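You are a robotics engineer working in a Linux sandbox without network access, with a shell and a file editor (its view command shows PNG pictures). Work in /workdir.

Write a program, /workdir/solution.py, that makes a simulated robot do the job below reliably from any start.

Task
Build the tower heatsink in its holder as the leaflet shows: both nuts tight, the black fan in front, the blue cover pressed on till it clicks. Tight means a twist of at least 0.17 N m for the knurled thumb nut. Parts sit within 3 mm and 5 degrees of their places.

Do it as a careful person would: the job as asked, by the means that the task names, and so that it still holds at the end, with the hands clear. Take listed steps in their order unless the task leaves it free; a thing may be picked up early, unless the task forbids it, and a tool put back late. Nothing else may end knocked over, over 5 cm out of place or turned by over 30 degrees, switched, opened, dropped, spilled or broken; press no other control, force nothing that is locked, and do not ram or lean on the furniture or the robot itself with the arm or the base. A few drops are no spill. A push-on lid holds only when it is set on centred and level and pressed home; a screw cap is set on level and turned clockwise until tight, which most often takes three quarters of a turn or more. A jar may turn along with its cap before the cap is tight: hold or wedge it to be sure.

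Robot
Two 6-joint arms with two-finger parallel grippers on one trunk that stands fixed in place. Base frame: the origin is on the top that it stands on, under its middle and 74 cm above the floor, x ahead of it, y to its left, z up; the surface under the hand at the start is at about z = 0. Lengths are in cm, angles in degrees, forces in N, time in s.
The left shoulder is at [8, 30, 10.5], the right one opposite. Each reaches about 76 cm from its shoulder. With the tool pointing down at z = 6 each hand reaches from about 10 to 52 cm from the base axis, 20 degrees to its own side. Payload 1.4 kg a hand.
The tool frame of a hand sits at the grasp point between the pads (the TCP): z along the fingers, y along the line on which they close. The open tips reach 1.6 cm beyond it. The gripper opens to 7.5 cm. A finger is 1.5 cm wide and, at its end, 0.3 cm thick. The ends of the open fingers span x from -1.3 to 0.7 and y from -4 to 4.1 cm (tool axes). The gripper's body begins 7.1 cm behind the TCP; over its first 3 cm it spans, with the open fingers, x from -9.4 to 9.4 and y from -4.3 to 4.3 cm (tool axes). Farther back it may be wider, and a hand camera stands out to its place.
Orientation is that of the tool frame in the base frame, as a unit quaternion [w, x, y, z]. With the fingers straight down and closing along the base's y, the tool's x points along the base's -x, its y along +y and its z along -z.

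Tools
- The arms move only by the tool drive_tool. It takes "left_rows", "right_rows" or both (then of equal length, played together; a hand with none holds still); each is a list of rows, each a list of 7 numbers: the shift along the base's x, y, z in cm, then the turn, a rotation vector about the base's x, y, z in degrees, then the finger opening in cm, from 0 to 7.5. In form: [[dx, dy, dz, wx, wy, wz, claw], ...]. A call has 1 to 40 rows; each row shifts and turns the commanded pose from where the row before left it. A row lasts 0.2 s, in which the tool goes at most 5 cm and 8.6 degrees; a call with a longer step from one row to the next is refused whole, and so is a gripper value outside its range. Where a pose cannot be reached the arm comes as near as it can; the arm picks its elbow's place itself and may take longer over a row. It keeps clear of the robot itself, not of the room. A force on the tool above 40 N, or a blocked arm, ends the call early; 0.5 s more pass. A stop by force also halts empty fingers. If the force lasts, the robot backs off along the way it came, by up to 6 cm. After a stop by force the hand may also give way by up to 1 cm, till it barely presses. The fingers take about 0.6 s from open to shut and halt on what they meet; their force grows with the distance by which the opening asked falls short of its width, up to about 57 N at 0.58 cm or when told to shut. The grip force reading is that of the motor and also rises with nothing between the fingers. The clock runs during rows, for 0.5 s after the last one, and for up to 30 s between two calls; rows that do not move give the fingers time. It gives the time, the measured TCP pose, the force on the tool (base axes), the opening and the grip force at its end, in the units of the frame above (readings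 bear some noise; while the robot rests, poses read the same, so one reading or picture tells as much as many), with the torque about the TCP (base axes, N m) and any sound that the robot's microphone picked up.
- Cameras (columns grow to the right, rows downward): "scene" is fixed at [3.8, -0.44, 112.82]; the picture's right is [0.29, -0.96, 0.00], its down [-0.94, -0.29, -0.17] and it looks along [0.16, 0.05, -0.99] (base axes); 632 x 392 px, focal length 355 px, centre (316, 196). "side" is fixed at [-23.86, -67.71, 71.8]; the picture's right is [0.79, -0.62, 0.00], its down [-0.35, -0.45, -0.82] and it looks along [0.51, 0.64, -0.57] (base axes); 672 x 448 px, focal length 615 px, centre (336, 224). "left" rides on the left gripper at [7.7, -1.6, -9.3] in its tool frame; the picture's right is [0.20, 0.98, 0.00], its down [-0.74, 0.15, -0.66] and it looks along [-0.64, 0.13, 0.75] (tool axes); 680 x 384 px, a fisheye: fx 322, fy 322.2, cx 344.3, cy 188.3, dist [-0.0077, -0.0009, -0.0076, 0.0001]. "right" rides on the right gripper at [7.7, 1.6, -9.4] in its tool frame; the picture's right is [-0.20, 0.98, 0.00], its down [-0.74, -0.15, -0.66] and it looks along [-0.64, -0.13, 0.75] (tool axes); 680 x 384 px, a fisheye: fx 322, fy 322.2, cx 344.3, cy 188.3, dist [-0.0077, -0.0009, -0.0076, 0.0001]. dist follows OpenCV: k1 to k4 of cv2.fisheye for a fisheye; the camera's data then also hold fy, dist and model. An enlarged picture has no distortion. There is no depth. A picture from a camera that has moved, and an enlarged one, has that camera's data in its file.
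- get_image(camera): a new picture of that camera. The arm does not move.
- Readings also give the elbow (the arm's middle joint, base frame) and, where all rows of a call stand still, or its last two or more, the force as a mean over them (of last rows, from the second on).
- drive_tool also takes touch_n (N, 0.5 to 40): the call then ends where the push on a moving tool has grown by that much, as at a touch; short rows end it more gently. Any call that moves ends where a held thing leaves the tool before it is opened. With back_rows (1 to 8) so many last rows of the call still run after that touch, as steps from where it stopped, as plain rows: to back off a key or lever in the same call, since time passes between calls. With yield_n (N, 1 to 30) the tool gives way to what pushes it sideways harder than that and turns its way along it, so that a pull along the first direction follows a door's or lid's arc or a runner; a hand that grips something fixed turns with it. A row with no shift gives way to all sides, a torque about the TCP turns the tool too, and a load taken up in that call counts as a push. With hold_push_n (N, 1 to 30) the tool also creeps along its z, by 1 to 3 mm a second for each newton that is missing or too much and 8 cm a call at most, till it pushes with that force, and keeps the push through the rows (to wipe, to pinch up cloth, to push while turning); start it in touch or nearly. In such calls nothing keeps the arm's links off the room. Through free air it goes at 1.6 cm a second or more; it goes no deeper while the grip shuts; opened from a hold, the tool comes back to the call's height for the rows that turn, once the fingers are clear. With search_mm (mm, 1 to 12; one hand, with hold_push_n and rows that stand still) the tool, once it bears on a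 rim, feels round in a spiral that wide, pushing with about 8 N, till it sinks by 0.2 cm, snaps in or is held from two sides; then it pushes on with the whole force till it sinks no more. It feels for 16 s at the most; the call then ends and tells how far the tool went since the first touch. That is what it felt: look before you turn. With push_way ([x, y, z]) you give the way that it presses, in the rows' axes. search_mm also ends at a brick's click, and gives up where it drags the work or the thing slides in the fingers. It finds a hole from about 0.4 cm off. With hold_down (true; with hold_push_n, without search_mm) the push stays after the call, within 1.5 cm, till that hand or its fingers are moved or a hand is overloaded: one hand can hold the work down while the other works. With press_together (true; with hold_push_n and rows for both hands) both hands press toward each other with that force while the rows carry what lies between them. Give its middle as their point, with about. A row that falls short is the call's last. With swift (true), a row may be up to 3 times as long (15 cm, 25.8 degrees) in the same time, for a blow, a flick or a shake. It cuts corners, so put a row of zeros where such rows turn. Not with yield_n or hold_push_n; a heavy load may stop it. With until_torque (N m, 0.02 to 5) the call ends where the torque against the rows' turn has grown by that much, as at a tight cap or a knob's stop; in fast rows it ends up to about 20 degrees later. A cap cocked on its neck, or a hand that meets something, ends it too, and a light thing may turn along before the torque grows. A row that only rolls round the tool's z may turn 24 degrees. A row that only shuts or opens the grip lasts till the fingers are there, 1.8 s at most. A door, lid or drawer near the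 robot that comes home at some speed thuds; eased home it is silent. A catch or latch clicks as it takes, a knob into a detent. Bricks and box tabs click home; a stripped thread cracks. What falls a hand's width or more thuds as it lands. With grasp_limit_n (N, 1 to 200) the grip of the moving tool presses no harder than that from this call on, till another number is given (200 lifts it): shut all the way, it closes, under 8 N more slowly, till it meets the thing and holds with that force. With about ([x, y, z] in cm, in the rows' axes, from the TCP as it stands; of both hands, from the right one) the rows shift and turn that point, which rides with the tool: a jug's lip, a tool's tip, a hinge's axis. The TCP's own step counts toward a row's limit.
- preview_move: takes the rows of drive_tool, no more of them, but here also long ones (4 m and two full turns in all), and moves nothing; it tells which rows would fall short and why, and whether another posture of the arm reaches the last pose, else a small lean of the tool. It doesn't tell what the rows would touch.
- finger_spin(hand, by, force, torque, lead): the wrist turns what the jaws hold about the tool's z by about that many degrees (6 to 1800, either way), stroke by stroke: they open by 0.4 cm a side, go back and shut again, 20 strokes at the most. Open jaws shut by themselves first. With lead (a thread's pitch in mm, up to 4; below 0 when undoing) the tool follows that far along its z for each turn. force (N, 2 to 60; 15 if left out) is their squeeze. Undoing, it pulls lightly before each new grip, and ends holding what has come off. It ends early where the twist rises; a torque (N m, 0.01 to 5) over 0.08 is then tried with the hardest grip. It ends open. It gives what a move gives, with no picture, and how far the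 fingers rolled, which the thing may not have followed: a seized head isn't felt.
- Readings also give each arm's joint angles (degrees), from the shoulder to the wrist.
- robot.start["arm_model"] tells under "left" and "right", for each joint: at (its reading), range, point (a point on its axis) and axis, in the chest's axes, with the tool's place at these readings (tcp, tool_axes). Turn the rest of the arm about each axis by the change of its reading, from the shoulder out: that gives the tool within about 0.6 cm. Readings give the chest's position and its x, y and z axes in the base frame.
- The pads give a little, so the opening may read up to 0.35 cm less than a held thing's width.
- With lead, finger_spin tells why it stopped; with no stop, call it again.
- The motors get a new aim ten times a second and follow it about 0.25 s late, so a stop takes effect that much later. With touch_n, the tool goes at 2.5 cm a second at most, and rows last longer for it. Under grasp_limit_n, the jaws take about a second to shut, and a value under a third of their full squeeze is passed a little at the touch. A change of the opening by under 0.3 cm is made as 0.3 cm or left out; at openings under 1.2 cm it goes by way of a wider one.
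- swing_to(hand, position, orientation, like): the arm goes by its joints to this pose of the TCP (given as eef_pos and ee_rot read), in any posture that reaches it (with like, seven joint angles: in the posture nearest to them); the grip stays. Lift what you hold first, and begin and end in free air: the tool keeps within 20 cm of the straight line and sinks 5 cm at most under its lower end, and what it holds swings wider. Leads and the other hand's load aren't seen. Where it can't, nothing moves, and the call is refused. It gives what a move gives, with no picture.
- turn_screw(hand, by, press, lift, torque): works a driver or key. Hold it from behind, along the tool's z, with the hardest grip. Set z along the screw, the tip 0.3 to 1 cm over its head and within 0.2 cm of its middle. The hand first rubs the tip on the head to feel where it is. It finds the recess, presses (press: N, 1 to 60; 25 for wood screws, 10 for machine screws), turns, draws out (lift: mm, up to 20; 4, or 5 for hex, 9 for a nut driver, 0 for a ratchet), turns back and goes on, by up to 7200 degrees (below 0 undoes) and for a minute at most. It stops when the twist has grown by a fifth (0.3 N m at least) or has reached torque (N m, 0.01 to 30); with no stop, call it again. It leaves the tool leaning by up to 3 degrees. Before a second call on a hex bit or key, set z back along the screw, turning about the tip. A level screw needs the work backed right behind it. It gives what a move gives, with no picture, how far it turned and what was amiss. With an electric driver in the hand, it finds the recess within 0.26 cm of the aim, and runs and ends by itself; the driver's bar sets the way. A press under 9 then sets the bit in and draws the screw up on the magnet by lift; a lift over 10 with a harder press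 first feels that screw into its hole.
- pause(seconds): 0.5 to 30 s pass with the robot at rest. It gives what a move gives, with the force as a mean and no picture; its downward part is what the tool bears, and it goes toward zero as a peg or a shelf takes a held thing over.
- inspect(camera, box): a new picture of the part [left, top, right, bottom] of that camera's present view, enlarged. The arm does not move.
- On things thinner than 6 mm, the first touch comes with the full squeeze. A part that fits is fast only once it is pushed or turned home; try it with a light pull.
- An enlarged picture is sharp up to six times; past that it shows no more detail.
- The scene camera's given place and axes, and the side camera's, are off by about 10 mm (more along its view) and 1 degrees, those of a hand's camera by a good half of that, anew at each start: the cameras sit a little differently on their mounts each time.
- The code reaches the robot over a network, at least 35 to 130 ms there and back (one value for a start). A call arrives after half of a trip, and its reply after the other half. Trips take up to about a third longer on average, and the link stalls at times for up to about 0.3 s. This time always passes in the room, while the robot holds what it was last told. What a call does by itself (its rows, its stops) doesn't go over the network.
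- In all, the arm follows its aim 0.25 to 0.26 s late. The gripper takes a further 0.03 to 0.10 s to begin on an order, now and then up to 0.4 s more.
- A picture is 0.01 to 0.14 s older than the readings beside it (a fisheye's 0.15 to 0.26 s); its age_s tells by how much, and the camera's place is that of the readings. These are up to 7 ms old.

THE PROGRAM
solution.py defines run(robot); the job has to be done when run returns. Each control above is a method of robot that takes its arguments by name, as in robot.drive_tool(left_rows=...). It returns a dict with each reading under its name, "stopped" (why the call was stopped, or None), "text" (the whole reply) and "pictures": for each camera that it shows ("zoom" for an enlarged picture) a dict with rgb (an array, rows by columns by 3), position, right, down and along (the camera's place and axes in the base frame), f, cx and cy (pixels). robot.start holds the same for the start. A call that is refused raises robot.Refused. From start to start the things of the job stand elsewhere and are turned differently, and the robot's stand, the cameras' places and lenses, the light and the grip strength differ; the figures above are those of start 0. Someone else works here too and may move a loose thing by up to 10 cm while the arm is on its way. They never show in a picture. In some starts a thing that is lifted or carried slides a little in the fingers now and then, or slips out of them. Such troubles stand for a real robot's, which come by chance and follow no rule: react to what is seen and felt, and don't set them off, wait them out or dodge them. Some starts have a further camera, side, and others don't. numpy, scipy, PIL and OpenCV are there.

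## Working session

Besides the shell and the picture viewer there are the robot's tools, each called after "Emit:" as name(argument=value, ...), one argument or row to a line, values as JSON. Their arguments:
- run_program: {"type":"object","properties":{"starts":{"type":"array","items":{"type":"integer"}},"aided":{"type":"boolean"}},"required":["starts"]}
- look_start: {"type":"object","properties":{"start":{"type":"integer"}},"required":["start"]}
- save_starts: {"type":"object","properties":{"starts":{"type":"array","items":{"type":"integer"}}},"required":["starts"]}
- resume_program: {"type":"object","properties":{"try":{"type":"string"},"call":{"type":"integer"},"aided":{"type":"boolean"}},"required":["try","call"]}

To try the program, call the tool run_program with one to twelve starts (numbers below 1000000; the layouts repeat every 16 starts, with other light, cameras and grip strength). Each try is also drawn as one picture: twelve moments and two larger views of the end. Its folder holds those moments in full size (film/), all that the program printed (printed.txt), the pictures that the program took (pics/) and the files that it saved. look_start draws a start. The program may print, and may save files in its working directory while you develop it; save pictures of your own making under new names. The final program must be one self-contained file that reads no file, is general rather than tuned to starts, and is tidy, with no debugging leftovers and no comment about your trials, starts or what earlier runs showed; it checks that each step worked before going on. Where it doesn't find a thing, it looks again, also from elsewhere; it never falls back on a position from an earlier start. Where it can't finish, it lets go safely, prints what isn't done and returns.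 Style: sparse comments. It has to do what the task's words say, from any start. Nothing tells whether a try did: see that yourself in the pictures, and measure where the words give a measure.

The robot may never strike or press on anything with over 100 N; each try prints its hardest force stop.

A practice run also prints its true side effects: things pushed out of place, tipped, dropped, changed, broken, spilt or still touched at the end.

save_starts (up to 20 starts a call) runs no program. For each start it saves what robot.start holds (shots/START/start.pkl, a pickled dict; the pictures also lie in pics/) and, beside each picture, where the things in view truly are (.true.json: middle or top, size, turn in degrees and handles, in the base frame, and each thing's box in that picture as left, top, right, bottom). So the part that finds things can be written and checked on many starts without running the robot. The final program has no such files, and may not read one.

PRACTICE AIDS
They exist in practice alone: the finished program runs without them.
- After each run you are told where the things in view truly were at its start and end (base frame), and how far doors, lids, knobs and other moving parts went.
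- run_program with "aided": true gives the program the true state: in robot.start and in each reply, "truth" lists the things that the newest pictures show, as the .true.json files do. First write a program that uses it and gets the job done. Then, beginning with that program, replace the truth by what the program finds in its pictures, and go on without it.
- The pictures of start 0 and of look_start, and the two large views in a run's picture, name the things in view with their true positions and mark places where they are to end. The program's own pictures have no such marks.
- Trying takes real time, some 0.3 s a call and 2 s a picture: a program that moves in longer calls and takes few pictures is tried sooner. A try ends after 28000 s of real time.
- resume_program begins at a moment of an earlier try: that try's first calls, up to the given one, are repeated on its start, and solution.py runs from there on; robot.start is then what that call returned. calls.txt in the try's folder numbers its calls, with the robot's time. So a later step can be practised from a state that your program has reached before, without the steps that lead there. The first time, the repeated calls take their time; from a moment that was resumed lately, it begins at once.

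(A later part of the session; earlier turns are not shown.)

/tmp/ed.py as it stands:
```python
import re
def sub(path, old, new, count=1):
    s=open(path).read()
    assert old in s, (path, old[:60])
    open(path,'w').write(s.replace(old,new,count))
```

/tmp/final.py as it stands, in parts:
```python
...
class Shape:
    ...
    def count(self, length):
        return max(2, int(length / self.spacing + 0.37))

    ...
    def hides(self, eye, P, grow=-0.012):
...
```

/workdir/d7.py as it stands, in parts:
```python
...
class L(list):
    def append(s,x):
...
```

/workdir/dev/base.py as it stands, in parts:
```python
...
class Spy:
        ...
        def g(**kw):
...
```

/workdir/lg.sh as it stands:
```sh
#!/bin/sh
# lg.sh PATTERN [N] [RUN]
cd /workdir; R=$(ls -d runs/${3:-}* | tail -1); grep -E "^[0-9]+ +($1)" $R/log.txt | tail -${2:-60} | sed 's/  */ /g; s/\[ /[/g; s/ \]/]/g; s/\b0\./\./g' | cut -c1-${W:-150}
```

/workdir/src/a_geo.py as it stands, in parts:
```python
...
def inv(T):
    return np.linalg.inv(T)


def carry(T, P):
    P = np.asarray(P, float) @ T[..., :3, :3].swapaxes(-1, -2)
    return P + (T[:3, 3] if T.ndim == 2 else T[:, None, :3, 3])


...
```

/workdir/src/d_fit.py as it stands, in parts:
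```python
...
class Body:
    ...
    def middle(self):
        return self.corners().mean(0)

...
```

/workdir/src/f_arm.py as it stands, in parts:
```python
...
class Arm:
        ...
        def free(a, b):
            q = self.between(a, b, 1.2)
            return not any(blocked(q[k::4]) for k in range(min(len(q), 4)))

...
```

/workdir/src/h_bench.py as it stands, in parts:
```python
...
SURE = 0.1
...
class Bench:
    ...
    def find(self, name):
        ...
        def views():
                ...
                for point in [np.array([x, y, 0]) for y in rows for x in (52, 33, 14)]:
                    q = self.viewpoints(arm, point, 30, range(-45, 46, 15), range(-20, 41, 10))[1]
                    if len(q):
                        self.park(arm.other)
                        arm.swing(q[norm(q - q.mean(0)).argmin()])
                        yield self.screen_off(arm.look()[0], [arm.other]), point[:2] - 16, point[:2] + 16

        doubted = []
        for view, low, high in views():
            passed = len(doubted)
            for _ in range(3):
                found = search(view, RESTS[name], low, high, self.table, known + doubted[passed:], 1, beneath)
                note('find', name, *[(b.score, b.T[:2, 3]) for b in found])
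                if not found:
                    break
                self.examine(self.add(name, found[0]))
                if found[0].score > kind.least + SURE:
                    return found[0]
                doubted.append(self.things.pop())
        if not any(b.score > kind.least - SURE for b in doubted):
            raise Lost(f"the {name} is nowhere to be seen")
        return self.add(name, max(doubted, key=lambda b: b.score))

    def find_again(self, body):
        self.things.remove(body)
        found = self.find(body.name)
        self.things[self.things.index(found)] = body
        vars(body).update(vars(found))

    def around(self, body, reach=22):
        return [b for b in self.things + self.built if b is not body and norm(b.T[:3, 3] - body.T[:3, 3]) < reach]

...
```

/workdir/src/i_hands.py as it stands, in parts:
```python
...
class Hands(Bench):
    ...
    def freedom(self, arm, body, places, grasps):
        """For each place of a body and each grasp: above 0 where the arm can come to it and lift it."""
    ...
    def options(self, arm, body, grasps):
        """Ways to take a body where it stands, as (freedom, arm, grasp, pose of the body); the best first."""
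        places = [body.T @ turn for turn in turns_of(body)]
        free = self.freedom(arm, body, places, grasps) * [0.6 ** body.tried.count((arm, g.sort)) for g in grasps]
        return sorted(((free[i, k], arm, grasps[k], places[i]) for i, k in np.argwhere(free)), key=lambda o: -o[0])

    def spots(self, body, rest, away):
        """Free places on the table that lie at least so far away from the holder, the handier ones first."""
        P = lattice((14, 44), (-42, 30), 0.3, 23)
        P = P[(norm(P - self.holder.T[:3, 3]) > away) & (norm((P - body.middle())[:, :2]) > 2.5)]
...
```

```bash
cd /workdir; ls runs | tail -15; W=200 ./lg.sh "." 400 057_start2 | grep -n "bar" | head -40; cat src/d_fit.py
```

```text
055_start44
055_start46
055_start47
056_start1
056_start2
056_start3
056_start5
056_start6
056_start9
057_start1
057_start2
057_start4
057_start5
057_start7
057_start9
1:11 survey holder .76 leaflet .77 carton .74 carton .65 rack 1.63 cover .88 base .69 nut .91 nut .90 pack .87 pack .85 pack .85 bar .72 black fan .58 white fan .77
94:215 relay bar left .53 0 [24.91 10.36 .] [. . 150.] True 90 25
97:218 study bar 0 .74 [-4.77 2.92 . . -. 179.6]
98:218 relay bar left .63 0 [24.91 10.36 .] [. . 150.] True 90 0
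101:221 study bar 0
102:228 find bar (np.float64(.6411331761780417), array([34.98, 22.53]))
103:232 examine bar 0:.55 0:.45 1:.42 1:.40 1:.38 2:.38 2:.38 2:.38
104:232 find bar (np.float64(.5653292264789316), array([39.13, 17.49]))
105:236 examine bar 0:.53 1:.37 0:.36 1:.32 1:.30 1:.27 1:.27 1:.23
106:236 find bar
107:244 find bar (np.float64(.7019393085340819), array([45.44, 35.95]))
108:248 examine bar 0:.74 0:.71 2:.66 2:.61 2:.52 2:.52 1:.50 1:.48
109:248 relay bar left .63 0 [24.91 10.36 .] [. . 150.] True 90 0
111:251 study bar 0
112:258 find bar (np.float64(.638545733268599), array([34.98, 22.53]))
113:262 examine bar 2:.61 0:.54 0:.46 1:.39 2:.39 2:.39 2:.39 2:.39
114:262 TROUBLE no hand can take the bar
115:262 TROUBLE no hand can take the bar
116:262 TROUBLE no hand can take the bar
117:262 TROUBLE no hand can take the bar
118:262 TROUBLE no hand can take the bar
119:262 TROUBLE no hand can take the bar
120:262 TROUBLE no hand can take the bar
121:262 TROUBLE no hand can take the bar
122:262 GAVE UP the clamp bar no hand can take the bar
# ---------------------------------------------------------------- fitting shapes to pictures

ON_TABLE = spread((3, 3, 0, 0, 0, 20))


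class Body:
    """A shape or a camera at a pose; doubt is that pose's covariance, or None where it is taken as known."""

    def __init__(self, shape, T, doubt=None):
        self.shape = shape
        self.expect(T, doubt)

    def expect(self, T, doubt=None):
        self.T, self.prior, self.doubt, self.rest = T.copy(), T.copy(), doubt, doubt

    def corners(self):
        return carry(self.T, self.shape.frame)

    def middle(self):
        return self.corners().mean(0)

    def gaps(self, centres, radii):
        """How far rows of balls keep from the body."""
        distance = self.shape.distance(carry(inv(self.T), centres).reshape(-1, 3), np.tile(radii + 3, len(centres)))
        return distance.reshape(len(centres), -1) - radii


class View:
    def __init__(self, picture, camera=None):
        self.picture = picture  # dev
        self.rgb = picture["rgb"]
        self.size = np.array(self.rgb.shape[1::-1])
        self.told = np.eye(4)
        axes = np.array([picture["right"], picture["down"], picture["along"]]).T
        self.told[:3, :3] = Rotation.from_matrix(axes).as_matrix()
        self.told[:3, 3] = picture["position"]
        self.camera = camera or Body(None, self.told)
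        self.f = np.array([picture["f"], picture.get("fy", picture["f"])])
        self.centre = np.array([picture["cx"], picture["cy"]])
        self.dist = picture["dist"] if picture.get("model") == "fisheye" else None
        self.screens = []
        self.tensors, self.paints = {}, {}

    def lens(self, Q):
        if self.dist is None:
            return Q[..., :2] / np.maximum(Q[..., 2:], 1e-3) * self.f + self.centre
        r = norm(Q[..., :2]) + 1e-9
        angle = np.arctan2(r, Q[..., 2])
        bent = angle * np.polyval([*self.dist[::-1], 1], np.minimum(angle, 1.25) ** 2)
        return Q[..., :2] * (bent / r)[..., None] * self.f + self.centre

    def project(self, P):
        return self.lens(carry(inv(self.camera.T), P))

    def pixels(self, point):
        """Pixels per cm at a point."""
        return self.f[0] / norm(point - self.camera.T[:3, 3])

    def covers(self, bodies):
        """Shapes and poses of the bodies and of all else that stands in the way of this view."""
        return [(b.shape, b.T) for b in bodies] + [(shape, self.camera.T @ T) for shape, T in self.screens]

    def inside(self, u, margin=3):
        ok = ((u > margin) & (u < self.size - margin)).all(-1)
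        return ok if self.dist is None else ok & (norm(u - self.centre) < 1.03 * self.f[0])

    def sample(self, image, u):
        grid = np.clip(u - 0.5, -9, 9999).astype(np.float32).reshape(len(u), -1, 2)
        out = cv2.remap(image, grid, None, cv2.INTER_LINEAR, borderMode=cv2.BORDER_CONSTANT)
        return out.reshape(u.shape[:-1] + image.shape[2:])

    def tensor(self, blur):
        if blur not in self.tensors:
            image = cv2.GaussianBlur(self.rgb.astype(np.float32), (0, 0), blur)
            gx, gy = (cv2.Scharr(image, -1, *order, scale=np.hypot(blur, 0.8) / 13) for order in ((1, 0), (0, 1)))
            self.tensors[blur] = np.dstack([(gx * gx).sum(2), (gx * gy).sum(2), (gy * gy).sum(2)])
        return self.tensors[blur]

    def contrast(self, u, normal, blur):
        """Height of the colour step across the given normals."""
        J = self.sample(self.tensor(blur), u)
        nx, ny = normal[..., 0], normal[..., 1]
        along = J[..., 0] * nx * nx + 2 * J[..., 1] * nx * ny + J[..., 2] * ny * ny
        return np.sqrt(np.maximum(along - 3 * (J[..., 0] + J[..., 2] - along), 0))


class Trace:
    """The lines of a body that one view shows."""

    def __init__(self, view, body, others=()):
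        self.view, self.body = view, body
        eye = view.camera.T[:3, 3]
        P, tangent, weight = body.shape.edges(carry(inv(body.T), eye))
        world = carry(body.T, P)
        keep = np.flatnonzero((weight > 0) & view.inside(view.project(world)))
        screens = [(b.shape, b.T, -0.012) for b in {body, *others}]
        screens += [(shape, view.camera.T @ T, 0.08) for shape, T in view.screens]
        for shape, T, grow in screens:
            if len(keep):
                keep = keep[~shape.hides(carry(inv(T), eye), carry(inv(T), world[keep]), grow)]
        self.index, self.P, self.tangent, self.weight = keep, P[keep], tangent[keep], weight[keep]
        self.place()

    def place(self):
        self.world = carry(self.body.T, self.P)
        self.u = self.view.project(self.world)
        step = self.view.project(carry(self.body.T, self.P + 0.01 * self.tangent)) - self.u
        self.normal = unit(step[:, ::-1] * [1, -1])

    def search(self, reach):
        """Finds the picture's edges within reach pixels of each point."""
        blur = 0.8 if reach < 7 else 1.5 if reach < 16 else 2.5
        offsets = np.linspace(-reach - 1, reach + 1, 2 * min(int(2 * reach) + 2, 24) + 1)
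        c = self.view.contrast(self.u[:, None] + offsets[:, None] * self.normal[:, None], self.normal[:, None], blur)
        left, mid, right = c[:, :-2], c[:, 1:-1], c[:, 2:]
        peak = (mid > left) & (mid >= right) & (mid > 6)
        shift = 0.5 * (left - right) / np.minimum(left - 2 * mid + right, -1e-6)
        self.found = offsets[1:-1] + np.clip(shift, -1, 1) * (offsets[1] - offsets[0])
        self.strength = peak * mid ** 2 / (mid ** 2 + 20 ** 2)
        self.step = peak * mid
        self.u0, self.normal0 = self.u, self.normal

    def match(self, width):
        """Each point's signed distance from its best edge, and how much it counts."""
        miss = self.found - ((self.u - self.u0) * self.normal0).sum(1)[:, None]
        near = 1 / (1 + (miss / width) ** 2) ** 2
        best = np.arange(len(miss)), (near * self.strength * np.sqrt(self.step)).argmax(1)
        return miss[best], (near * self.strength)[best]

    def slopes(self):
        """Pixels across each line per cm that its point moves."""
        moved = self.view.project(self.world[:, None] + 0.01 * np.eye(3)) - self.u[:, None]
        return (moved * self.normal0[:, None]).sum(2) / 0.01


def fit(views, bodies, reach=0.4, others=()):
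    """Moves doubtful bodies and cameras till the lines lie on the pictures' edges; rest is the doubt that is left."""
    movers = [b for b in dict.fromkeys([*bodies, *(v.camera for v in views)]) if b.doubt is not None]
    slots, n = {b: slice(6 * k, 6 * k + 6) for k, b in enumerate(movers)}, 6 * len(movers)
    stiff = np.zeros((n, n))
    for b in movers:
        stiff[slots[b], slots[b]] = np.linalg.inv(b.doubt)
    for shrink in (1, 0.6, 0.35, 0.2, 0.1, 0):
        traces = [Trace(v, b, [*bodies, *others]) for v in views for b in bodies if v.camera in slots or b in slots]
        traces = [t for t in traces if len(t.P) >= 8]
        for t in traces:
            t.reach = max(reach * shrink * t.view.pixels(t.world.mean(0)), 2.5)
            t.search(t.reach)
        for share in (0.8, 0.6, 0.45, 0.4):
            H, g = stiff.copy(), stiff @ np.concatenate([gap(b.prior, b.T) for b in movers])
            for t in traces:
                miss, weight = t.match(t.reach * share)
                slopes, J = t.slopes(), np.zeros((len(miss), n))
                for b, sign in ((t.body, 1), (t.view.camera, -1)):
                    if b in slots:
                        J[:, slots[b]] = sign * np.c_[slopes, np.radians(np.cross(t.world - b.T[:3, 3], slopes))]
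                weight = weight * t.weight / t.reach ** 2
                H += (J.T * weight) @ J
                g += J.T @ (weight * miss)
            step = np.linalg.solve(H, g)
            for b in movers:
                b.T = nudge(b.T, step[slots[b]])
            for t in traces:
                t.place()
    rest = np.linalg.inv(H)
    for b in movers:
        b.rest = rest[slots[b], slots[b]]


def agreement(views, body, others=()):
    """The share of a body's visible lines that lie on edges."""
    traces = [t for t in (Trace(v, body, others) for v in views) if len(t.P) >= 8]
    for t in traces:
        t.search(3)
    return sum(t.weight @ t.match(1.5)[1] for t in traces) / (sum(t.weight.sum() for t in traces) + 5)


def fit_widely(views, body, mover, others=(), reach=0.3):
    """Like fit, for one body or camera that may lie too far off its prior; returns the agreement."""
    tries = np.random.default_rng(0).multivariate_normal(np.zeros(6), mover.doubt, 2000)
    poses, scores = nudge(mover.prior, tries), 0.0
    mover.T = mover.prior.copy()
    for t in (Trace(v, body, others) for v in views):
        if len(t.P) >= 8:
            some = slice(None, None, len(t.P) // 100 + 1)
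            moved = carry(poses, t.P[some]) if mover is body else carry(mover.T @ inv(poses), t.world[some])
            blur = int(np.clip(0.1 * t.view.pixels(t.world.mean(0)), 2, 5))
            c = t.view.contrast(t.view.project(moved), t.normal[some], blur)
            scores = scores + (c ** 2 / (c ** 2 + 20 ** 2)) @ t.weight[some]
    results = []
    for T in [mover.prior, *poses[np.argsort(-np.atleast_1d(scores))[:4]]]:
        mover.T = T.copy()
        fit(views, [body], reach, others)
        off = gap(mover.T, mover.prior)
        share = agreement(views, body, others)
        results.append((share - 0.002 * off @ np.linalg.solve(mover.doubt, off), share, mover.T, mover.rest))
    _, share, mover.T, mover.rest = max(results, key=lambda r: r[0])
    return share
```

```bash
cd /workdir; cat src/f_arm.py
```

```text
# ---------------------------------------------------------------- an arm

class Trouble(Exception):
    """A step can't go on as planned."""


class Dropped(Trouble):
    """The held part has left the fingers."""


class Lost(Exception):
    """There is no use in trying again."""


# How far an arm may be off its readings: joint zeros, sag, foot, tool, and a part that holds only nearby.
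ERRORS = np.r_[2, 1.5, 1.5, 3, 3, 3, 0.7, 0.7, 0.7, 2.5, 2.5, 0.15, 0.5, 0.7, 1.5,
               0.1, 0.1, 0.1, 0.15, 0.15, 0.15, 0.06, 0.06, 0.06, 0.15, 0.15, 0.15]
NEARBY = slice(21, 27)
MOUNT = (0.45, 0.45, 0.9, 0.4, 0.4, 0.4)
JITTER = spread((0.03, 0.03, 0.03, 0.1, 0.1, 0.1))
OPEN, ROOM = 7.5, 3.0
FOLDED, SWEEP = np.array([-10, 100, 76]), np.array([1.5, 1.5, 1, 0.6, 0.5, 0.4])


class Arm:
    """Moves a hand in the room's frame, and learns from its camera how the readings differ from the truth."""

    def __init__(self, robot, side, obstacles, stand):
        self.robot, self.side, self.obstacles, self.stand = robot, side, obstacles, stand
        self.chain = Chain(robot.start, side)
        self.errors, self.doubt = np.zeros(len(ERRORS)), np.diag(ERRORS ** 2)
        self.claw, self.other, self.snapped = OPEN, None, False
        self.held = self.grasp = self.grip = self.first_grip = None
        self.take_in(robot.start)
        self.learnt_at = self.aim = self.q
        self.mount = inv(self.read) @ View(robot.start["pictures"][side]).told

    def take_in(self, reply):
        w, *v = reply[self.side + "_ee_rot"]
        self.read = pose(reply[self.side + "_eef_pos"], Rotation.from_quat([*v, w]).as_rotvec(degrees=True))
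        self.q = self.chain.solve(self.read[None], np.array(reply[self.side + "_joint angles"])[JOINTS])[0][0]
        self.opening = reply[self.side + "_opening"]
        self.torque = np.array(reply[self.side + "_ft_torque"])
        self.force = np.array(reply.get(self.side + "_mean force", reply[self.side + "_wrist_force"]))  # dev

    # -------- the model

    def model(self, q):
        """True tool poses for motor angles, their slopes against the errors, and the joints' places."""
        T, points, axes = self.chain.forward(np.add(q, self.errors[:6]))
        n, tcp, R = len(T), T[:, None, :3, 3], T[:, :3, :3]
        joints = np.concatenate([np.radians(np.cross(axes, tcp - points)), axes], 2).swapaxes(1, 2)
        weight = (np.cross(carry(T, [(-3, 0, -9)]) - points, -Z) * axes).sum(2) / [1, 30, 30, 15, 1, 1]
        foot, tool = np.tile(np.eye(6), (n, 1, 1)), np.zeros((n, 6, 6))
        foot[:, :3, 3:] = np.radians(np.cross(np.eye(3), tcp - points[:, :1])).swapaxes(1, 2)
        tool[:, :3, :3] = tool[:, 3:, 3:] = R
        slopes = np.concatenate([joints, (joints * weight[:, None])[:, :, 1:4], foot, tool,
                                 np.broadcast_to(np.eye(6), (n, 6, 6))], 2)
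        return nudge(T, slopes[:, :, 6:] @ self.errors[6:]), slopes, points + self.errors[9:12]

    @property
    def T(self):
        return self.model(self.q)[0][0]

    @property
    def load(self):
        return self.T @ self.grip

    def solve(self, T, seed=None):
        """Motor angles for true poses, and the degrees they keep from their limits (below 0: out of reach)."""
        T = np.reshape(T, (-1, 4, 4))
        q = self.chain.guess(T) if seed is None else np.broadcast_to(seed, (len(T), 6))
        for _ in range(3):
            rest = self.model(q)[1][:, :, 6:] @ self.errors[6:]
            q, reached = self.chain.solve(nudge(T, -rest), q + self.errors[:6])
            q = q - self.errors[:6]
        return q, np.where(reached, self.chain.room(q), -99)

    # -------- the camera

    def fit_mount(self):
        """Finds where the camera truly sits, from the fingers at two openings."""
        camera, shots = Body(None, self.mount, spread(MOUNT, self.mount)), []
        for opening in (OPEN, 2.5):
            self.jaws(opening)
            view = View(self.robot.get_image(camera=self.side)["pictures"][self.side], camera)
            shots.append(([view], Body(make_fingers(round(self.opening, 2)), np.eye(4))))
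        self.jaws(OPEN)
        share = fit_widely(*shots[0], camera, reach=0.5)
        camera.expect(camera.T, camera.rest + spread((0.05, 0.05, 0.05, 0.1, 0.1, 0.1)))
        fit(*shots[1][:1], [shots[1][1]], 0.15)
        if min(share, agreement(*shots[1])) < 0.55:
            return False
        self.mount = camera.T
        return True

    def camera(self):
        fade = np.exp(-norm(self.q - self.learnt_at) / 40)
        self.learnt_at = self.q
        self.errors[NEARBY] *= fade
        self.doubt[NEARBY] *= fade
        self.doubt[:, NEARBY] *= fade
        self.doubt[NEARBY, NEARBY] += np.diag(ERRORS[NEARBY] ** 2) * (1 - fade ** 2)
        (T,), (slopes,), _ = self.model(self.q)
        A = lever(T[:3, :3] @ self.mount[:3, 3])
        self.slopes = A @ slopes
        return Body(None, T @ self.mount, self.slopes @ self.doubt @ self.slopes.T + A @ JITTER @ A.T)

    def learn(self, camera):
        gain = self.doubt @ self.slopes.T @ np.linalg.inv(camera.doubt)
        self.errors += gain @ gap(camera.T, camera.prior)
        self.doubt -= gain @ (camera.doubt - camera.rest) @ gain.T

    def look(self):
        view = View(self.robot.get_image(camera=self.side)["pictures"][self.side])
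        view.camera, view.screens = self.camera(), [(make_fingers(round(self.opening, 1)), inv(self.mount))]
        return [view]

    def zoom(self, views, points):
        """Adds an enlarged view of the points."""
        wide = views[0]
        u = np.clip(wide.project(points), 0, wide.size)
        half = np.clip(np.ptp(u, axis=0).max() / 2 + 12, 70, wide.size[1] / 2)
        middle = np.clip((u.min(0) + u.max(0)) / 2, half, wide.size - half)
        box = [int(v) for v in (*(middle - half), *(middle + half))]
        views.append(View(self.robot.inspect(camera=self.side, box=box)["pictures"]["zoom"], wide.camera))
        views[-1].screens = wide.screens

    # -------- keeping clear

    def balls(self, q, opening=None):
        T, _, points = self.model(q)
        balls = hand_balls(round(self.opening if opening is None else opening, 1), round(self.mount[1, 3], 1))
        if self.held:
            balls = np.vstack([balls, carry(self.grip, self.held.shape.skin) @ np.eye(3, 4)])
        links = [points[:, k] + share * (points[:, k + 1] - points[:, k])
                 for k, shares in ((3, (1,)), (2, (1, 0.75, 0.5, 0.25)), (1, (1, 0.75, 0.5))) for share in shares]
        radii = np.r_[balls[:, 3], 4.5, 4.5, 5, 6, 6, 5, 5, 5]
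        return np.concatenate([carry(T, balls[:, :3]), np.stack(links, 1)], 1), radii

    def outline(self):
        (T,), _, (points,) = self.model(self.q)
        shape = Shape(2.0)
        for a, b in itertools.pairwise([*points[1:4], points[5], *carry(T, [(-3, 0, -10), (11, 0, -11)])]):
            shape.rod(a, b, 3.5)
        shape.rod(*carry(T, [(-4, 0, -12), (-2, 0, -1)]), 6)
        along = unit(points[3] - points[2])
        shape.rod(points[2] - 4 * along, points[2] + 9 * along, 6)
        return shape.done()

    def clearance(self, q, opening=None, spare=(), other=True):
        """For each posture, the distance of the arm and its load from all else, up to 3 cm."""
        P, radii = self.balls(q, opening)
        gaps = [norm(P[:, :-8] - P[:, k, None]) - radii[:-8] - radii[k] for k in (-3, -2, -1)]
        P, radii = P[:, :-2], radii[:-2]
        gaps += [body.gaps(P, radii) for body in self.obstacles() if body is not self.held and body not in spare]
        if other:
            (centres,), sizes = self.other.balls(self.other.q)
            keep = (sizes > 0) | (np.arange(len(sizes)) % 6 == 0)
            gaps += [norm(P - centre) - radii - size - 1 for centre, size in zip(centres[keep], sizes[keep])
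                     if norm(P[:, 0] - centre).min() < 25 or size > 4]
        return np.minimum(np.min([g.min(1) for g in gaps], 0), 3)

    def allows(self, q, opening):
        """Asks the robot whether it would go to a posture; it refuses those that come too near to itself."""
        row = [*gap(self.chain.forward(q)[0][0], self.read).round(3).tolist(), float(opening)]
        return "no clear posture" not in self.robot.preview_move(**{self.side + "_rows": [row]})["text"]

    def between(self, a, b, pace):
        """Postures from a to b, at most pace cm and twice as many degrees apart."""
        steps = np.diff(self.chain.forward(np.linspace(a, b, 9))[0], axis=0)
        length = max(norm(steps[:, :3, 3]).max(), np.degrees(norm(steps[:, :3, :3]).max()) / 2)
        return np.linspace(a, b, int(8 * length / pace) + 2)[1:]

    def way_out(self, q):
        """A posture near q that has more room, on a way that is no tighter than q itself."""
        T, start = self.model(q)[0][0], self.clearance(q)[0]
        if start > 1.8:
            return q
        ways = unit([-T[:3, 2], *(way for way in lattice((-1, 1), (-1, 1), (0, 2), 3) if way.any())])
        far, room = self.solve([pose(9 * way) @ T for way in ways], q)
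        postures = np.linspace(q, np.where(room[:, None] > -99, far, q), 19, axis=1)
        clear = self.clearance(postures.reshape(-1, 6)).reshape(len(ways), -1)
        clear = np.minimum(clear, self.chain.room(postures) + start)
        dip = np.minimum(np.minimum.accumulate(clear, 1) - min(start, 1.0), 0)
        merit = np.minimum(clear, 2.3) + 6 * dip - 0.03 * np.arange(19)
        return postures.reshape(-1, 6)[merit.argmax()]

    def route(self, start, goal, margin=2.2):
        """Postures on a free way between two others; near its ends the way may be as tight as they are."""
        places, slack = self.model([start, goal])[0], self.clearance([start, goal])

        def blocked(q):
            away = np.stack([gap(self.model(q)[0], T) for T in places], 1)
            need = 0.75 * slack - 0.1 + 0.1 * margin * (norm(away[..., :3]) + norm(away[..., 3:]) / 6)
            return (self.clearance(q) < np.minimum(need.min(1), margin)).any()

        def free(a, b):
            q = self.between(a, b, 1.2)
            return not any(blocked(q[k::4]) for k in range(min(len(q), 4)))

        def fold(q, share=1.0):
            return q + share * np.r_[0, FOLDED - q[1:4], 0, 0]

        def nearest(tree, q):
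            return min(tree, key=lambda path: norm((path[-1] - q) * SWEEP))

        def straighten(path):
            k = next(k for k in range(len(path) - 1, 0, -1) if k == 1 or free(path[0], path[k]))
            return [path[k]] + (straighten(path[k:]) if k + 1 < len(path) else [])

        if free(start, goal):
            return [goal]
        for stop in (fold(q, k) for k in (0.1, 0.2, 0.4, 0.7) for q in ((start + goal) / 2, start, goal)):
            if free(stop, goal) and free(start, stop):
                return [stop, goal]
        trees, chance = ([[start]], [[goal]]), np.random.default_rng(0)
        for k, order in itertools.product(range(100), SIDES):
            here, there = trees[::order]
            target = fold(here[0][0], chance.random()) + chance.normal(size=6) * 20
            path = nearest(here, target)
            aside = path[-1] + unit(target - path[-1]) * chance.uniform(5, 20) * (k > 0)
            for stop in (aside, fold(aside, 0.3), fold(aside)):
                if self.chain.room(stop) < min(ROOM, self.chain.room(path[-1])) or not free(path[-1], stop):
                    break
                path, rest = [*path, stop], nearest(there, stop)
                here.append(path)
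                if free(stop, rest[-1]):
                    note('rrt', k, margin)
                    return straighten((path + rest[::-1])[::order])
        if margin > 0.7:
            return self.route(start, goal, margin / 1.8)
        raise Trouble(f"the {self.side} arm finds no free way")

    # -------- moving

    def drive(self, steps, claws=None, **options):
        """Plays steps of the commanded pose; tells why they were stopped, if they were."""
        parts = np.maximum(norm(steps[:, :3]) / 4.9, norm(steps[:, 3:]) / 8.5).astype(int) + 1
        rows = np.c_[steps / parts[:, None], np.broadcast_to(self.claw if claws is None else claws, len(steps))]
        rows = np.repeat(rows, parts, 0).tolist()
        for k in range(0, len(rows), 40):
            reply = self.robot.drive_tool(**{self.side + "_rows": rows[k:k + 40]}, **options)
            self.claw = rows[k:k + 40][-1][6]
            self.snapped |= "snap" in str(reply.get("heard"))
            self.take_in(reply)
            if self.held and self.opening < max(self.grasp.width - 1, 0.12):
                self.aim = self.q
                raise Dropped(f"the {self.held.name} slipped out of the fingers")
            if reply["stopped"] or "out of reach" in reply["text"]:
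                return reply["stopped"] or "out of reach"
        return None

    def follow(self, q, claws=None, **options):
        T = self.chain.forward(np.vstack([self.aim, q, q[-1], q[-1]]))[0]
        claws = None if claws is None else np.r_[claws, claws[-1], claws[-1]]
        stopped = self.drive(gap(T[1:], T[:-1]).round(6), claws, **options)
        self.aim = self.q if stopped else q[-1]
        return stopped

    def travel(self, stops):
        """Moves through postures, the slower the tighter it is."""
        q = np.vstack([self.between(a, b, 0.5) for a, b in zip([self.aim, *stops], stops)])
        clear = minimum_filter1d(self.clearance(q), 7)
        clock = np.cumsum(0.5 / np.clip(1.3 * clear, 0.6, 2.5 if self.held else 3.8))
        ticks = np.linspace(0, clock[-1], int(clock[-1]) + 2)[1:]
        if self.follow(np.transpose([np.interp(ticks, clock, angles) for angles in q.T])):
            raise Trouble(f"the {self.side} arm met something on its way")
        if abs(self.aim - self.q).max() > 3:
            self.jaws(self.claw)

    def swing(self, goal):
        direct = self.between(self.q, goal, 0.5)
        if len(direct) < 30 and self.clearance(direct).min() > min(*self.clearance([self.q, goal]), 1.5) - 0.1:
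            return self.travel([goal])
        leave, enter = self.way_out(self.q), self.way_out(goal)
        stops = [leave, *self.route(leave, enter)]
        if self.clearance(goal)[0] > 1.0:
            return self.travel([*stops, goal])
        self.travel(stops)
        self.settle(self.model(enter)[0][0], 0.2, 2)
        return self.travel([goal])

    def go(self, T, within=0.15):
        (q,), (room,) = self.solve(T)
        if room < -1:
            raise Trouble(f"the {self.side} arm can't reach its goal")
        note('goal', self.clearance(q, spare=[self.stand], other=False)[0])
        if self.clearance(q, spare=[self.stand], other=False)[0] < -0.6:
            raise Trouble(f"the {self.side} arm has no room at its goal")
        self.swing(q)
        self.settle(T, within)
        if norm(gap(T, self.T)[:3]) > within + 0.7:
            self.aim = self.q
            raise Trouble(f"the {self.side} arm is held up")

    def line(self, T, pace=1.0, **options):
        now = self.model(self.aim)[0][0]
        way = gap(T, now)
        count = int(max(norm(way[:3]), norm(way[3:]) / 3) / pace) + 1
        q, room = self.solve(nudge(now, np.linspace(0, way, count + 1)[1:]), self.q)
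        if room.min() < -5:
            raise Trouble(f"the {self.side} arm can't reach its goal")
        return self.follow(q, **options)

    def settle(self, T, within=0.1, tries=5):
        """The arm comes to rest a little off its aim, by chance, so small misses are mended only in part."""
        if norm(gap(T, self.model(self.aim)[0][0])) > 0.03:
            self.line(T)
        before = np.inf
        for _ in range(tries):
            miss = gap(T, self.T) * [1, 1, 0.6, 0.12, 0.12, 0.12]
            size = max(norm(miss[:3]), norm(miss[3:]))
            if size < within or size > max(0.8 * before, 0.22):
                return
            before = size
            self.aim = self.aim + np.clip(2.5 * size, 0.4, 0.9) * (self.q - self.aim)
            self.line(T)

    def alight(self, T, within=0.1):
        """Brings the load to T from above; the joints' friction then stays as it is on the way further down."""
        before = np.inf
        for k in range(4):
            if k:
                self.aim = self.aim + 0.7 * (self.q - self.aim)
            self.line(raised(T, 0.5) @ inv(self.grip), 0.3)
            self.line(T @ inv(self.grip), 0.2)
            size = norm(gap(T, self.load)[:3] * [1, 1, 0.6])
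            if size < within or size > max(0.8 * before, 0.22):
                return
            before = size

    def jaws(self, opening, **options):
        self.drive(np.zeros((2, 6)), opening, **options)
```

```bash
cd /workdir; cat lg.sh; for r in runs/05[3-7]*; do W=140 ./lg.sh "examine" 30 $(basename $r) | sed "s/^/$(basename $r) /"; done | cut -c1-90 | head -100; cat src/b_shape.py | sed -n 60,142p
```

```text
#!/bin/sh
# lg.sh PATTERN [N] [RUN]
cd /workdir; R=$(ls -d runs/${3:-}* | tail -1); grep -E "^[0-9]+ +($1)" $R/log.txt | tail -${2:-60} | sed 's/  */ /g; s/\[ /[/g; s/ \]/]/g; s/\b0\./\./g' | cut -c1-${W:-150}
054_start34 645 examine black fan 0:.59 0:.55 3:.54 3:.53 0:.45 3:.44 0:.41 3:.35
055_start42 340 examine nut 1:.45 1:.44 1:.35 1:.32 1:.31 1:.30 1:.30 1:.29
055_start42 344 examine nut 1:.53 1:.53 1:.53 1:.50 1:.47 2:.33 2:.33 2:.33
055_start42 360 examine nut 1:.22 1:.18 1:.17 1:.17 1:.15 1:.15 0:.15 1:.14
055_start42 368 examine nut 1:.50 1:.50 1:.47 1:.47 1:.45 1:.45 0:.43 1:.43
055_start47 362 examine nut 1:.42 1:.40 1:.36 1:.31 1:.31 1:.31 2:.30 2:.30
055_start47 367 examine nut
055_start47 371 examine nut 1:.29 2:.28 2:.27 2:.27 2:.27 1:.27 1:.27 1:.24
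055_start47 383 examine nut 0:.87 0:.83 2:.76 2:.76 2:.76 2:.76 2:.76 2:.76
056_start1 254 examine nut 1:.20 1:.19 1:.16 1:.15 1:.14 1:.14 1:.14 1:.14
056_start1 266 examine nut 0:.81 2:.78 2:.78 0:.78 2:.78 2:.78 2:.78 2:.78
056_start1 322 examine nut 1:.74 1:.74 1:.73 1:.73 1:.71 1:.71 1:.68 1:.64
056_start1 342 examine nut 0:.90 0:.86 2:.79 2:.79 2:.79 2:.79 2:.79 2:.79
056_start1 558 examine pack 2:.28 1:.26 1:.25 2:.22 2:.21 2:.21 2:.20 2:.15
056_start1 578 examine pack 2:.44 2:.40 2:.40 2:.31 1:.30 2:.29 1:.28 1:.28
056_start1 585 examine pack 2:.52 2:.43 1:.38 2:.37 1:.35 2:.33 0:.28 0:.27
056_start1 591 examine pack 2:.43 0:.40 2:.36 2:.35 2:.34 0:.32 2:.29 1:.24
056_start2 53 examine pack
056_start2 57 examine pack
056_start2 69 examine pack 0:.21 2:.21 1:.20 1:.18 0:.18 1:.16 0:.16 2:.16
056_start2 74 examine pack
056_start2 171 examine pipe
056_start2 183 examine pipe 0:.70 0:.70 0:.66 0:.65 0:.51 0:.50 0:.49 0:.04
056_start5 54 examine pack 1:.14 1:.13 1:.13 1:.12 1:.11 1:.10 1:.10 1:.10
056_start5 58 examine pack 0:.41 2:.37 2:.35 0:.34 2:.32 2:.32 0:.30 0:.25
056_start5 62 examine pack 1:.43 1:.34 1:.28 0:.26 2:.22 1:.21 0:.19 2:.18
056_start5 74 examine pack 0:.25 0:.21 1:.21 1:.21 1:.20 2:.20 0:.19 0:.18
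056_start5 85 examine pack 2:.42 2:.41 2:.38 0:.38 1:.38 1:.36 2:.35 0:.33
056_start5 89 examine pack 1:.41 1:.31 2:.30 2:.27 2:.27 2:.24 0:.24 1:.23
056_start5 93 examine pack 1:.41 1:.40 1:.39 2:.33 1:.33 0:.32 1:.31 2:.30
056_start5 248 examine black fan 3:.03 3:.03 3:.02 0:.01 0:.00 0:.00 0:.00 3:.00
056_start5 266 examine black fan 1:.54 1:.51 1:.46 1:.44 2:.42 2:.38 2:.38 1:.37
056_start5 352 examine nut 2:.80 2:.80 2:.80 2:.80 2:.80 2:.80 2:.80 2:.80
056_start5 371 examine nut 1:.70 1:.70 1:.66 1:.66 1:.66 1:.66 1:.62 1:.54
056_start5 390 examine nut 0:.88 0:.84 2:.76 2:.76 2:.76 2:.76 2:.76 2:.76
056_start5 440 examine nut 2:.80 2:.80 2:.80 2:.80 2:.80 2:.80 2:.80 2:.79
056_start5 471 examine nut 1:.71 1:.71 1:.68 1:.68 1:.66 1:.66 1:.63 2:.53
056_start5 490 examine nut 0:.89 0:.85 2:.74 2:.73 2:.73 2:.73 2:.73 2:.73
056_start5 574 examine pack 0:.84 0:.81 2:.39 2:.38 1:.37 1:.31 1:.30 2:.29
056_start6 200 examine bar 2:.82 2:.82 2:.82 2:.82 2:.79 2:.79 2:.79 0:.61
056_start6 314 examine nut 2:.83 2:.83 2:.82 2:.82 2:.82 2:.82 2:.82 2:.82
056_start6 337 examine nut 1:.74 1:.74 1:.70 1:.70 1:.69 1:.65 1:.64 0:.57
056_start6 356 examine nut 0:.90 0:.86 2:.76 2:.76 2:.76 2:.76 2:.75 2:.75
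056_start6 430 examine pack 0:.83 0:.67 2:.56 2:.48 2:.46 2:.44 2:.44 2:.32
056_start6 546 examine pack 1:.26 1:.19 1:.18 2:.15 1:.12 1:.12 1:.06 1:.04
056_start6 558 examine pack 0:.87 0:.83 1:.39 1:.39 1:.37 1:.37 2:.36 2:.36
056_start6 612 examine pack 2:.38 2:.38 2:.33 2:.27 2:.26 2:.24 0:.24 2:.24
056_start6 624 examine pack 0:.86 0:.83 2:.48 2:.47 2:.34 2:.33 1:.29 2:.25
056_start6 747 examine black fan 1:.66 1:.66 1:.62 1:.59 1:.59 1:.58 1:.58 2:.55
056_start6 774 examine black fan 0:.68 0:.68 0:.64 0:.64 3:.64 3:.61 0:.38 3:.36
056_start6 842 examine cover 0:.87 0:.86 3:.81 3:.81 3:.81 3:.81 3:.79 3:.79
056_start9 229 examine bar 2:.76 2:.76 2:.76 2:.73 2:.73 2:.73 2:.73 0:.56
056_start9 249 examine bar 2:.82 2:.82 2:.82 2:.82 2:.80 2:.80 2:.80 0:.45
057_start1 190 examine pipe 0:.74 0:.51 0:.42 0:.39 0:.34 0:.33 0:.25 0:.11
057_start1 211 examine pipe 0:.78 0:.72 0:.71 0:.69 0:.66 0:.65 0:.61 0:.02
057_start1 281 examine bar 0:.78 0:.75 2:.66 2:.66 2:.57 2:.57 2:.57 2:.57
057_start1 412 examine black fan 0:.60 0:.57 3:.55 3:.53 3:.41 3:.41 0:.40 3:.39
057_start1 455 examine nut 2:.34 2:.34 2:.33 2:.33 2:.33 2:.33 2:.33 2:.33
057_start1 459 examine nut 0:.11 0:.10 0:.00 1:.00 1:.00 1:.00 1:.00 1:.00
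057_start1 471 examine nut 0:.92 0:.88 2:.81 2:.81 2:.81 2:.81 2:.81 2:.81
057_start1 543 examine pack 0:.83 0:.62 2:.54 1:.48 2:.38 1:.34 2:.31 1:.31
057_start1 639 examine pack 0:.87 0:.83 2:.46 2:.38 2:.37 2:.33 1:.27 2:.27
057_start1 688 examine pack
057_start1 692 examine pack
057_start1 704 examine pack 0:.88 0:.84 2:.41 2:.39 2:.36 2:.36 2:.28 2:.27
057_start2 53 examine pack
057_start2 65 examine pack 2:.29 2:.27 2:.26 1:.23 2:.23 1:.23 2:.21 0:.20
057_start2 70 examine pack
057_start2 80 examine pack 0:.74 0:.72 0:.54 0:.50 0:.42 0:.40 0:.32 2:.27
057_start2 232 examine bar 0:.55 0:.45 1:.42 1:.40 1:.38 2:.38 2:.38 2:.38
057_start2 236 examine bar 0:.53 1:.37 0:.36 1:.32 1:.30 1:.27 1:.27 1:.23
057_start2 248 examine bar 0:.74 0:.71 2:.66 2:.61 2:.52 2:.52 1:.50 1:.48
057_start2 262 examine bar 2:.61 0:.54 0:.46 1:.39 2:.39 2:.39 2:.39 2:.39
057_start4 199 examine bar 0:.78 2:.77 2:.77 0:.73 2:.71 2:.71 2:.71 2:.71
057_start4 304 examine white fan 1:.72 1:.72 1:.69 1:.69 1:.69 1:.69 1:.66 1:.51
057_start4 362 examine pack
057_start4 374 examine pack 0:.84 0:.80 2:.35 2:.33 2:.28 2:.28 2:.24 1:.23
057_start4 441 examine pack 0:.84 0:.82 2:.57 2:.57 2:.50 2:.50 2:.45 2:.45
057_start4 465 examine pack 0:.91 0:.88 1:.47 1:.46 1:.45 1:.44 2:.36 2:.36
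057_start4 528 examine pack 0:.88 0:.85 2:.30 2:.29 1:.25 1:.24 0:.23 1:.23
057_start4 577 examine white fan 0:.70 0:.66 3:.66 3:.60 0:.45 0:.44 3:.35 0:.35
057_start4 662 examine black fan 1:.69 1:.69 1:.66 1:.66 1:.66 1:.66 1:.63 1:.52
057_start4 701 examine black fan 1:.65 1:.65 1:.63 1:.63 1:.62 1:.62 1:.61 1:.50
057_start4 724 examine black fan 1:.62 1:.62 2:.32 1:.29 1:.29 2:.29 2:.28 0:.28
057_start4 745 examine black fan 0:.69 0:.69 0:.65 0:.65 3:.64 3:.64 3:.63 3:.43
057_start4 817 examine cover 0:.90 3:.89 3:.89 3:.89 3:.89 0:.87 3:.85 3:.85
057_start5 54 examine pack 1:.13 1:.13 1:.13 1:.13 1:.10 1:.09 1:.09 1:.07
057_start5 58 examine pack 2:.41 2:.38 2:.38 1:.37 1:.36 2:.33 1:.29 2:.27
057_start5 70 examine pack 1:.39 1:.39 2:.36 1:.35 1:.34 2:.34 2:.33 1:.28
057_start5 77 examine pack 0:.80 0:.79 2:.27 2:.26 2:.25 2:.25 0:.24 1:.24
057_start5 223 examine black fan 1:.54 1:.52 1:.52 1:.52 1:.50 1:.48 1:.48 2:.44
057_start7 271 examine nut 1:.62 1:.62 1:.60 1:.60 1:.55 1:.52 1:.52 0:.50
057_start7 290 examine nut 0:.87 0:.83 2:.71 2:.71 2:.70 2:.70 2:.70 2:.70
057_start7 346 examine pack 2:.31 2:.30 2:.29 1:.25 1:.24 1:.22 0:.18 0:.18
057_start7 350 examine pack 1:.00 1:.00 1:.00 1:.00 1:.00 1:.00 1:.00 1:.00
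057_start7 354 examine pack 1:.01 1:.00 1:.00 1:.00 1:.00 1:.00 1:.00 1:.00
057_start7 366 examine pack 0:.83 0:.79 2:.47 2:.43 2:.40 2:.40 2:.34 1:.27
057_start7 464 examine pack 0:.90 0:.87 2:.50 2:.50 2:.46 2:.45 2:.42 2:.37
057_start7 543 examine white fan 1:.72 1:.72 1:.68 1:.68 1:.65 1:.60 1:.60 1:.54
057_start7 566 examine white fan 0:.72 3:.70 0:.69 3:.58 0:.50 0:.50 3:.50 0:.43
        spans = [sorted(v) for v in (x, y, z)]
        faces = [[np.r_[-axis, -lo], np.r_[axis, hi]] for axis, (lo, hi) in zip((X, Y, Z), spans)]
        planes = [f for pair in faces for f in pair]
        for side, cut in zip(faces, top):
            planes += [f + faces[2][1] - [0, 0, 0, cut] for f in side if cut]
        planes += [f + g - [0, 0, 0, corner] for f in faces[0] for g in faces[1] if corner]
        self.solid(planes, weight)

    def rod(self, a, b, ra, rb=None, ends=(False, False), weight=1.0):
        a, b, rb = np.array(a, float), np.array(b, float), ra if rb is None else rb
        axis, length = unit(b - a), norm(b - a)
        u, v = across(axis)
        planes = [np.r_[-axis, -axis @ a], np.r_[axis, axis @ b]]
        for t in np.arange(8) * np.pi / 4:
            n = u * np.cos(t) + v * np.sin(t) + axis * 0.92 * (ra - rb) / length
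            planes.append(np.r_[n, n @ a + 0.92 * ra])
        self.solid(planes, 0)
        if weight:
            n = self.count(length)
            t = (np.arange(n) + 0.5) / n
            slope = np.full(n, (ra - rb) / length)
            self.rods.append(np.c_[a + np.outer(t, b - a), np.tile(axis, (n, 1)), ra + t * (rb - ra), slope,
                                   np.full(n, weight)])
        for shown, centre, r, normal in zip(ends, (a, b), (ra, rb), (-axis, axis)):
            if shown:
                self.circle(centre, r, normal, rim=True, weight=weight)

    def done(self):
        self.lines = np.vstack(self.lines + [np.zeros((0, 13))])
        self.rods = np.vstack(self.rods + [np.zeros((0, 9))])
        self.planes = np.vstack(self.solids)
        self.starts = np.cumsum([0] + [len(s) for s in self.solids[:-1]])
        self.corners = np.vstack(self.corners)
        self.low, self.high = self.corners.min(0), self.corners.max(0)
        self.frame = np.array(list(itertools.product(*zip(self.low, self.high))))
        skin = np.vstack([self.corners, self.lines[:, :3], self.rods[:, :3]])
        self.skin = skin[np.unique(np.floor(skin / 0.9), axis=0, return_index=True)[1]]
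        return self

    def edges(self, eye):
        """Points, tangents and weights of all lines; those turned away from the eye weigh nothing."""
        L = self.lines
        ray = unit(eye - L[:, :3])
        f1, f2 = (ray * L[:, 6:9]).sum(1), (ray * L[:, 9:12]).sum(1)
        bend = (L[:, 6:9] * L[:, 9:12]).sum(1)
        front = np.minimum(f1, f2)
        crease = self.creases * ((bend < 0.5) & (front > 0))
        weight = np.where(f1 * f2 < 0, 1.0, np.where(bend > 0.99, front > 0.15, crease))
        points, tangents, weights = [L[:, :3]], [L[:, 3:6]], [weight * L[:, 12]]
        centre, axis, r, slope, w = self.rods[:, :3], self.rods[:, 3:6], *self.rods[:, 6:].T
        ray = eye - centre
        height = (ray * axis).sum(1)
        ray = ray - height[:, None] * axis
        cos = (r - slope * height) / (norm(ray) + 1e-9)
        for side in (1, -1):
            sin = side * np.sqrt(np.clip(1 - cos ** 2, 0, 1))
            out = cos[:, None] * unit(ray) + sin[:, None] * np.cross(axis, unit(ray))
            points.append(centre + r[:, None] * out)
            tangents.append(unit(axis - slope[:, None] * out))
            weights.append(w * (abs(cos) < 0.95))
        return np.vstack(points), np.vstack(tangents), np.concatenate(weights)

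    def hides(self, eye, P, grow=-0.012):
        A, d = self.planes[:, :3], self.planes[:, 3] + grow
        room = (d - A @ eye).astype(np.float32)
        rate = ((P - eye) @ A.T).astype(np.float32)
        rate[abs(rate) < 1e-9] = 1e-9
        t = room / rate
        enter = np.maximum.reduceat(np.where(rate < 0, t, 0), self.starts, 1)
        leave = np.minimum.reduceat(np.where(rate > 0, np.minimum(t, 1), 1), self.starts, 1)
        return (np.maximum(enter, 0) < leave).any(1)

    def distance(self, P, within):
        """A lower bound of each point's distance from the shape; it is tight only within the given distances."""
        out = norm(np.maximum(np.maximum(self.low - P, P - self.high), 0))
        near = out < within
        if near.any():
            over = P[near] @ self.planes[:, :3].T - self.planes[:, 3]
            over = np.maximum.reduceat(over, self.starts, 1).min(1)
            out[near] = np.where(over < 0, over, np.maximum(over, out[near]))
        return out
```

```bash
cd /workdir; cp -r src old/src_057; cat > /tmp/p.py <<'EOF'
exec(open('/workdir/ed.py').read())
sub('src/i_hands.py','''        free = self.freedom(arm, body, places, grasps) * [0.6 ** body.tried.count((arm, g.sort)) for g in grasps]
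''','''        free = self.freedom(arm, body, places, grasps) * [0.6 ** body.tried.count((arm, g.sort)) for g in grasps]
        eyes = np.array([(place @ g.before @ arm.mount)[:3, 3] for place in places for g in grasps])
        for b in [b for b in self.around(body, 40) if b.name != "pipe"]:
            hidden = b.shape.hides(carry(inv(b.T), body.middle() + 0.5 * Z), carry(inv(b.T), eyes))
            free[hidden.reshape(free.shape)] *= 0.1
''')
sub('src/h_bench.py','''        for view, low, high in views():
            passed = len(doubted)
''','''        for k, (view, low, high) in enumerate(views()):
            passed = len(doubted)
''')
sub('src/h_bench.py','''                if found[0].score > kind.least + SURE:
                    return found[0]
                doubted.append(self.things.pop())
        if not any''','''                if found[0].score > kind.least + 2 * SURE:
                    return found[0]
                doubted.append(self.things.pop())
            if k and any(b.score > kind.least + SURE for b in doubted):
                break
        if not any''')
sub('src/h_bench.py','''        vars(body).update(vars(found))''','''        vars(body).update(vars(found), tried=body.tried)''')
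EOF
python3 /tmp/p.py; cat dev/drop.py; cat dd.sh; cat d10.py | head -60
```

```text
DROP=dict(left=None,done=set(),rng=None,names=None)
_drive=Arm.drive; _take=Hands.take
def take(s,arm,body,grasp):
    ok=_take(s,arm,body,grasp); DROP['left']=None
    if ok and id(body) not in DROP['done'] and DROP['rng'].random()<DROP['names'].get(body.name,0):
        DROP['left']=int(DROP['rng'].uniform(5,42)); note('will drop',body.name,DROP['left'])
    return ok
def drive(s,steps,claws=None,**o):
    import inspect
    k=DROP['left']
    if not s.held or k is None: return _drive(s,steps,claws,**o)
    if any(f.function in('align','lower','watch','hook','feed','let_go') for f in inspect.stack()[1:9]): DROP['left']=None; return _drive(s,steps,claws,**o)
    if k>=len(steps): DROP['left']-=len(steps); return _drive(s,steps,claws,**o)
    DROP['left']=None; DROP['done'].add(id(s.held))
    w=min(s.opening+.7,7.5); st=np.vstack([steps[:k+1],np.zeros((3,6))]); _drive(s,st,np.r_[np.zeros(k),[w]*4])
    note('TROUBLE test drop',s.held.name); _drive(s,np.zeros((4,6)),0); s.aim=s.q
    raise Trouble('test drop: still held')
Arm.drive=drive; Hands.take=take
def set_nut(s,arm,T):
    x,(low,high)=(inv(s.holder.T)@T)[0,3],arm.grasp.span
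    start=lambda:s.over("bar",x,THREAD_START,high-4)
    s.put(arm,start,STUD_TOP-THREAD_START,s.region((x-1.5,x+1.5),(-1.5,1.5),(3,5.5))); s.lower(arm,start(),beyond=.1)
_seated=Hands.seated
def seated(s,arm,body,T): return _seated(s,arm,body,raised(T,.45) if body.name=='nut' else T)
Job.set_nut=set_nut; Hands.seated=seated
def run(robot):
    SPY[0]=robot=Spy(robot); DROP['rng']=np.random.default_rng(int(robot.start['pictures']['scene']['rgb'].sum())+SEED); DROP['names']=NAMES
    j=Job(robot); steps=list(j.steps()); packs=0
    for k,(name,step) in enumerate(steps):
        if 'packs' in name:
            z=COMB_TOP+packs*PACK_H; step=lambda:j.install("pack",j.right,j.set_pack,j.place(0,z),HOVER-z)
        elif k>7 and packs<4 or k==len(steps)-1: break
        try: step(); packs+='packs' in name
        except (Lost,Trouble,robot.Refused) as reason:
            print('FAILED',name,reason); note('GAVE UP',name,reason)
            if k<6: break
            for arm in j.arms[::-1]: j.clear_away(arm)
            if 'nut' in name or 'pack' in name:
                for b in j.named('nut' if 'nut' in name else 'pack'):
                    if b.tried or id(b) in DROP['done']: b.name='leaflet'
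        keep(j,'step%02d'%k)
SEED=1
NAMES={'base':.3,'bar':.4,'pipe':.05,'nut':.8,'pack':.6,'black fan':.8,'white fan':.8,'cover':1}
#!/bin/sh
# dd.sh A B : two dry runs in parallel
cd /workdir; export OMP_NUM_THREADS=1 OPENBLAS_NUM_THREADS=1
python3 dry.py "$1" > /tmp/a.txt 2>&1 & python3 dry.py "$2" > /tmp/b.txt 2>&1; wait; cat /tmp/a.txt /tmp/b.txt | sed 's/Not done.*//; s/The heatsink is built./ok/' | awk '/^==/{printf "\n%s",$0;next} /^   cpu/{printf "%s",$0;next} {printf "\n%s",$0}'
exec(open('/workdir/dry.py').read().split('if __name__')[0])
import sys,traceback
def fall(k,name,i):
    OUT.clear(); j=Dry(Rob()); rng=j.rng=np.random.default_rng(k); j.H,j.parts,j.leaf=layout(k%16); j.prepare(); t=time.time()
    b=j.named(name)[0]; kind=RESTS[name][i]; p0=b.T[:2,3].copy()
    for _ in range(500):
        p=p0+(j.H-p0)*rng.random()+rng.normal(size=2)*5
        b.expect(flat(*p,0,rng.uniform(0,360))@kind.rest); b.kind=kind
        if min(c.gaps(carry(b.T,b.shape.skin)[None],np.zeros(len(b.shape.skin))).min() for c in j.obstacles() if c not in(b,j.top))>1: break
    arm=j.left if name in('base','pipe') else j.right; j.doing=name
    gs=BUILDING.get(name) or leaning((0,0,.38),0,(0,),2*NUT_R,3.4,2.2*Z)
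    at='%s %d at %s'%(name,i,p)
    try: j.fetch(b,arm,gs); res='ok'
    except (Trouble,Lost) as e: res='FAIL %s'%e
    print(k,at,res,'cpu %.0f'%(time.time()-t),[' '.join(o.split()[2:5]) if o.startswith('relay') else o for o in OUT if not o.startswith('rrt')],flush=True)
if __name__=='__main__':
  for name,i,ks in eval(sys.argv[1]):
    for k in ks: fall(k,name,i)
```

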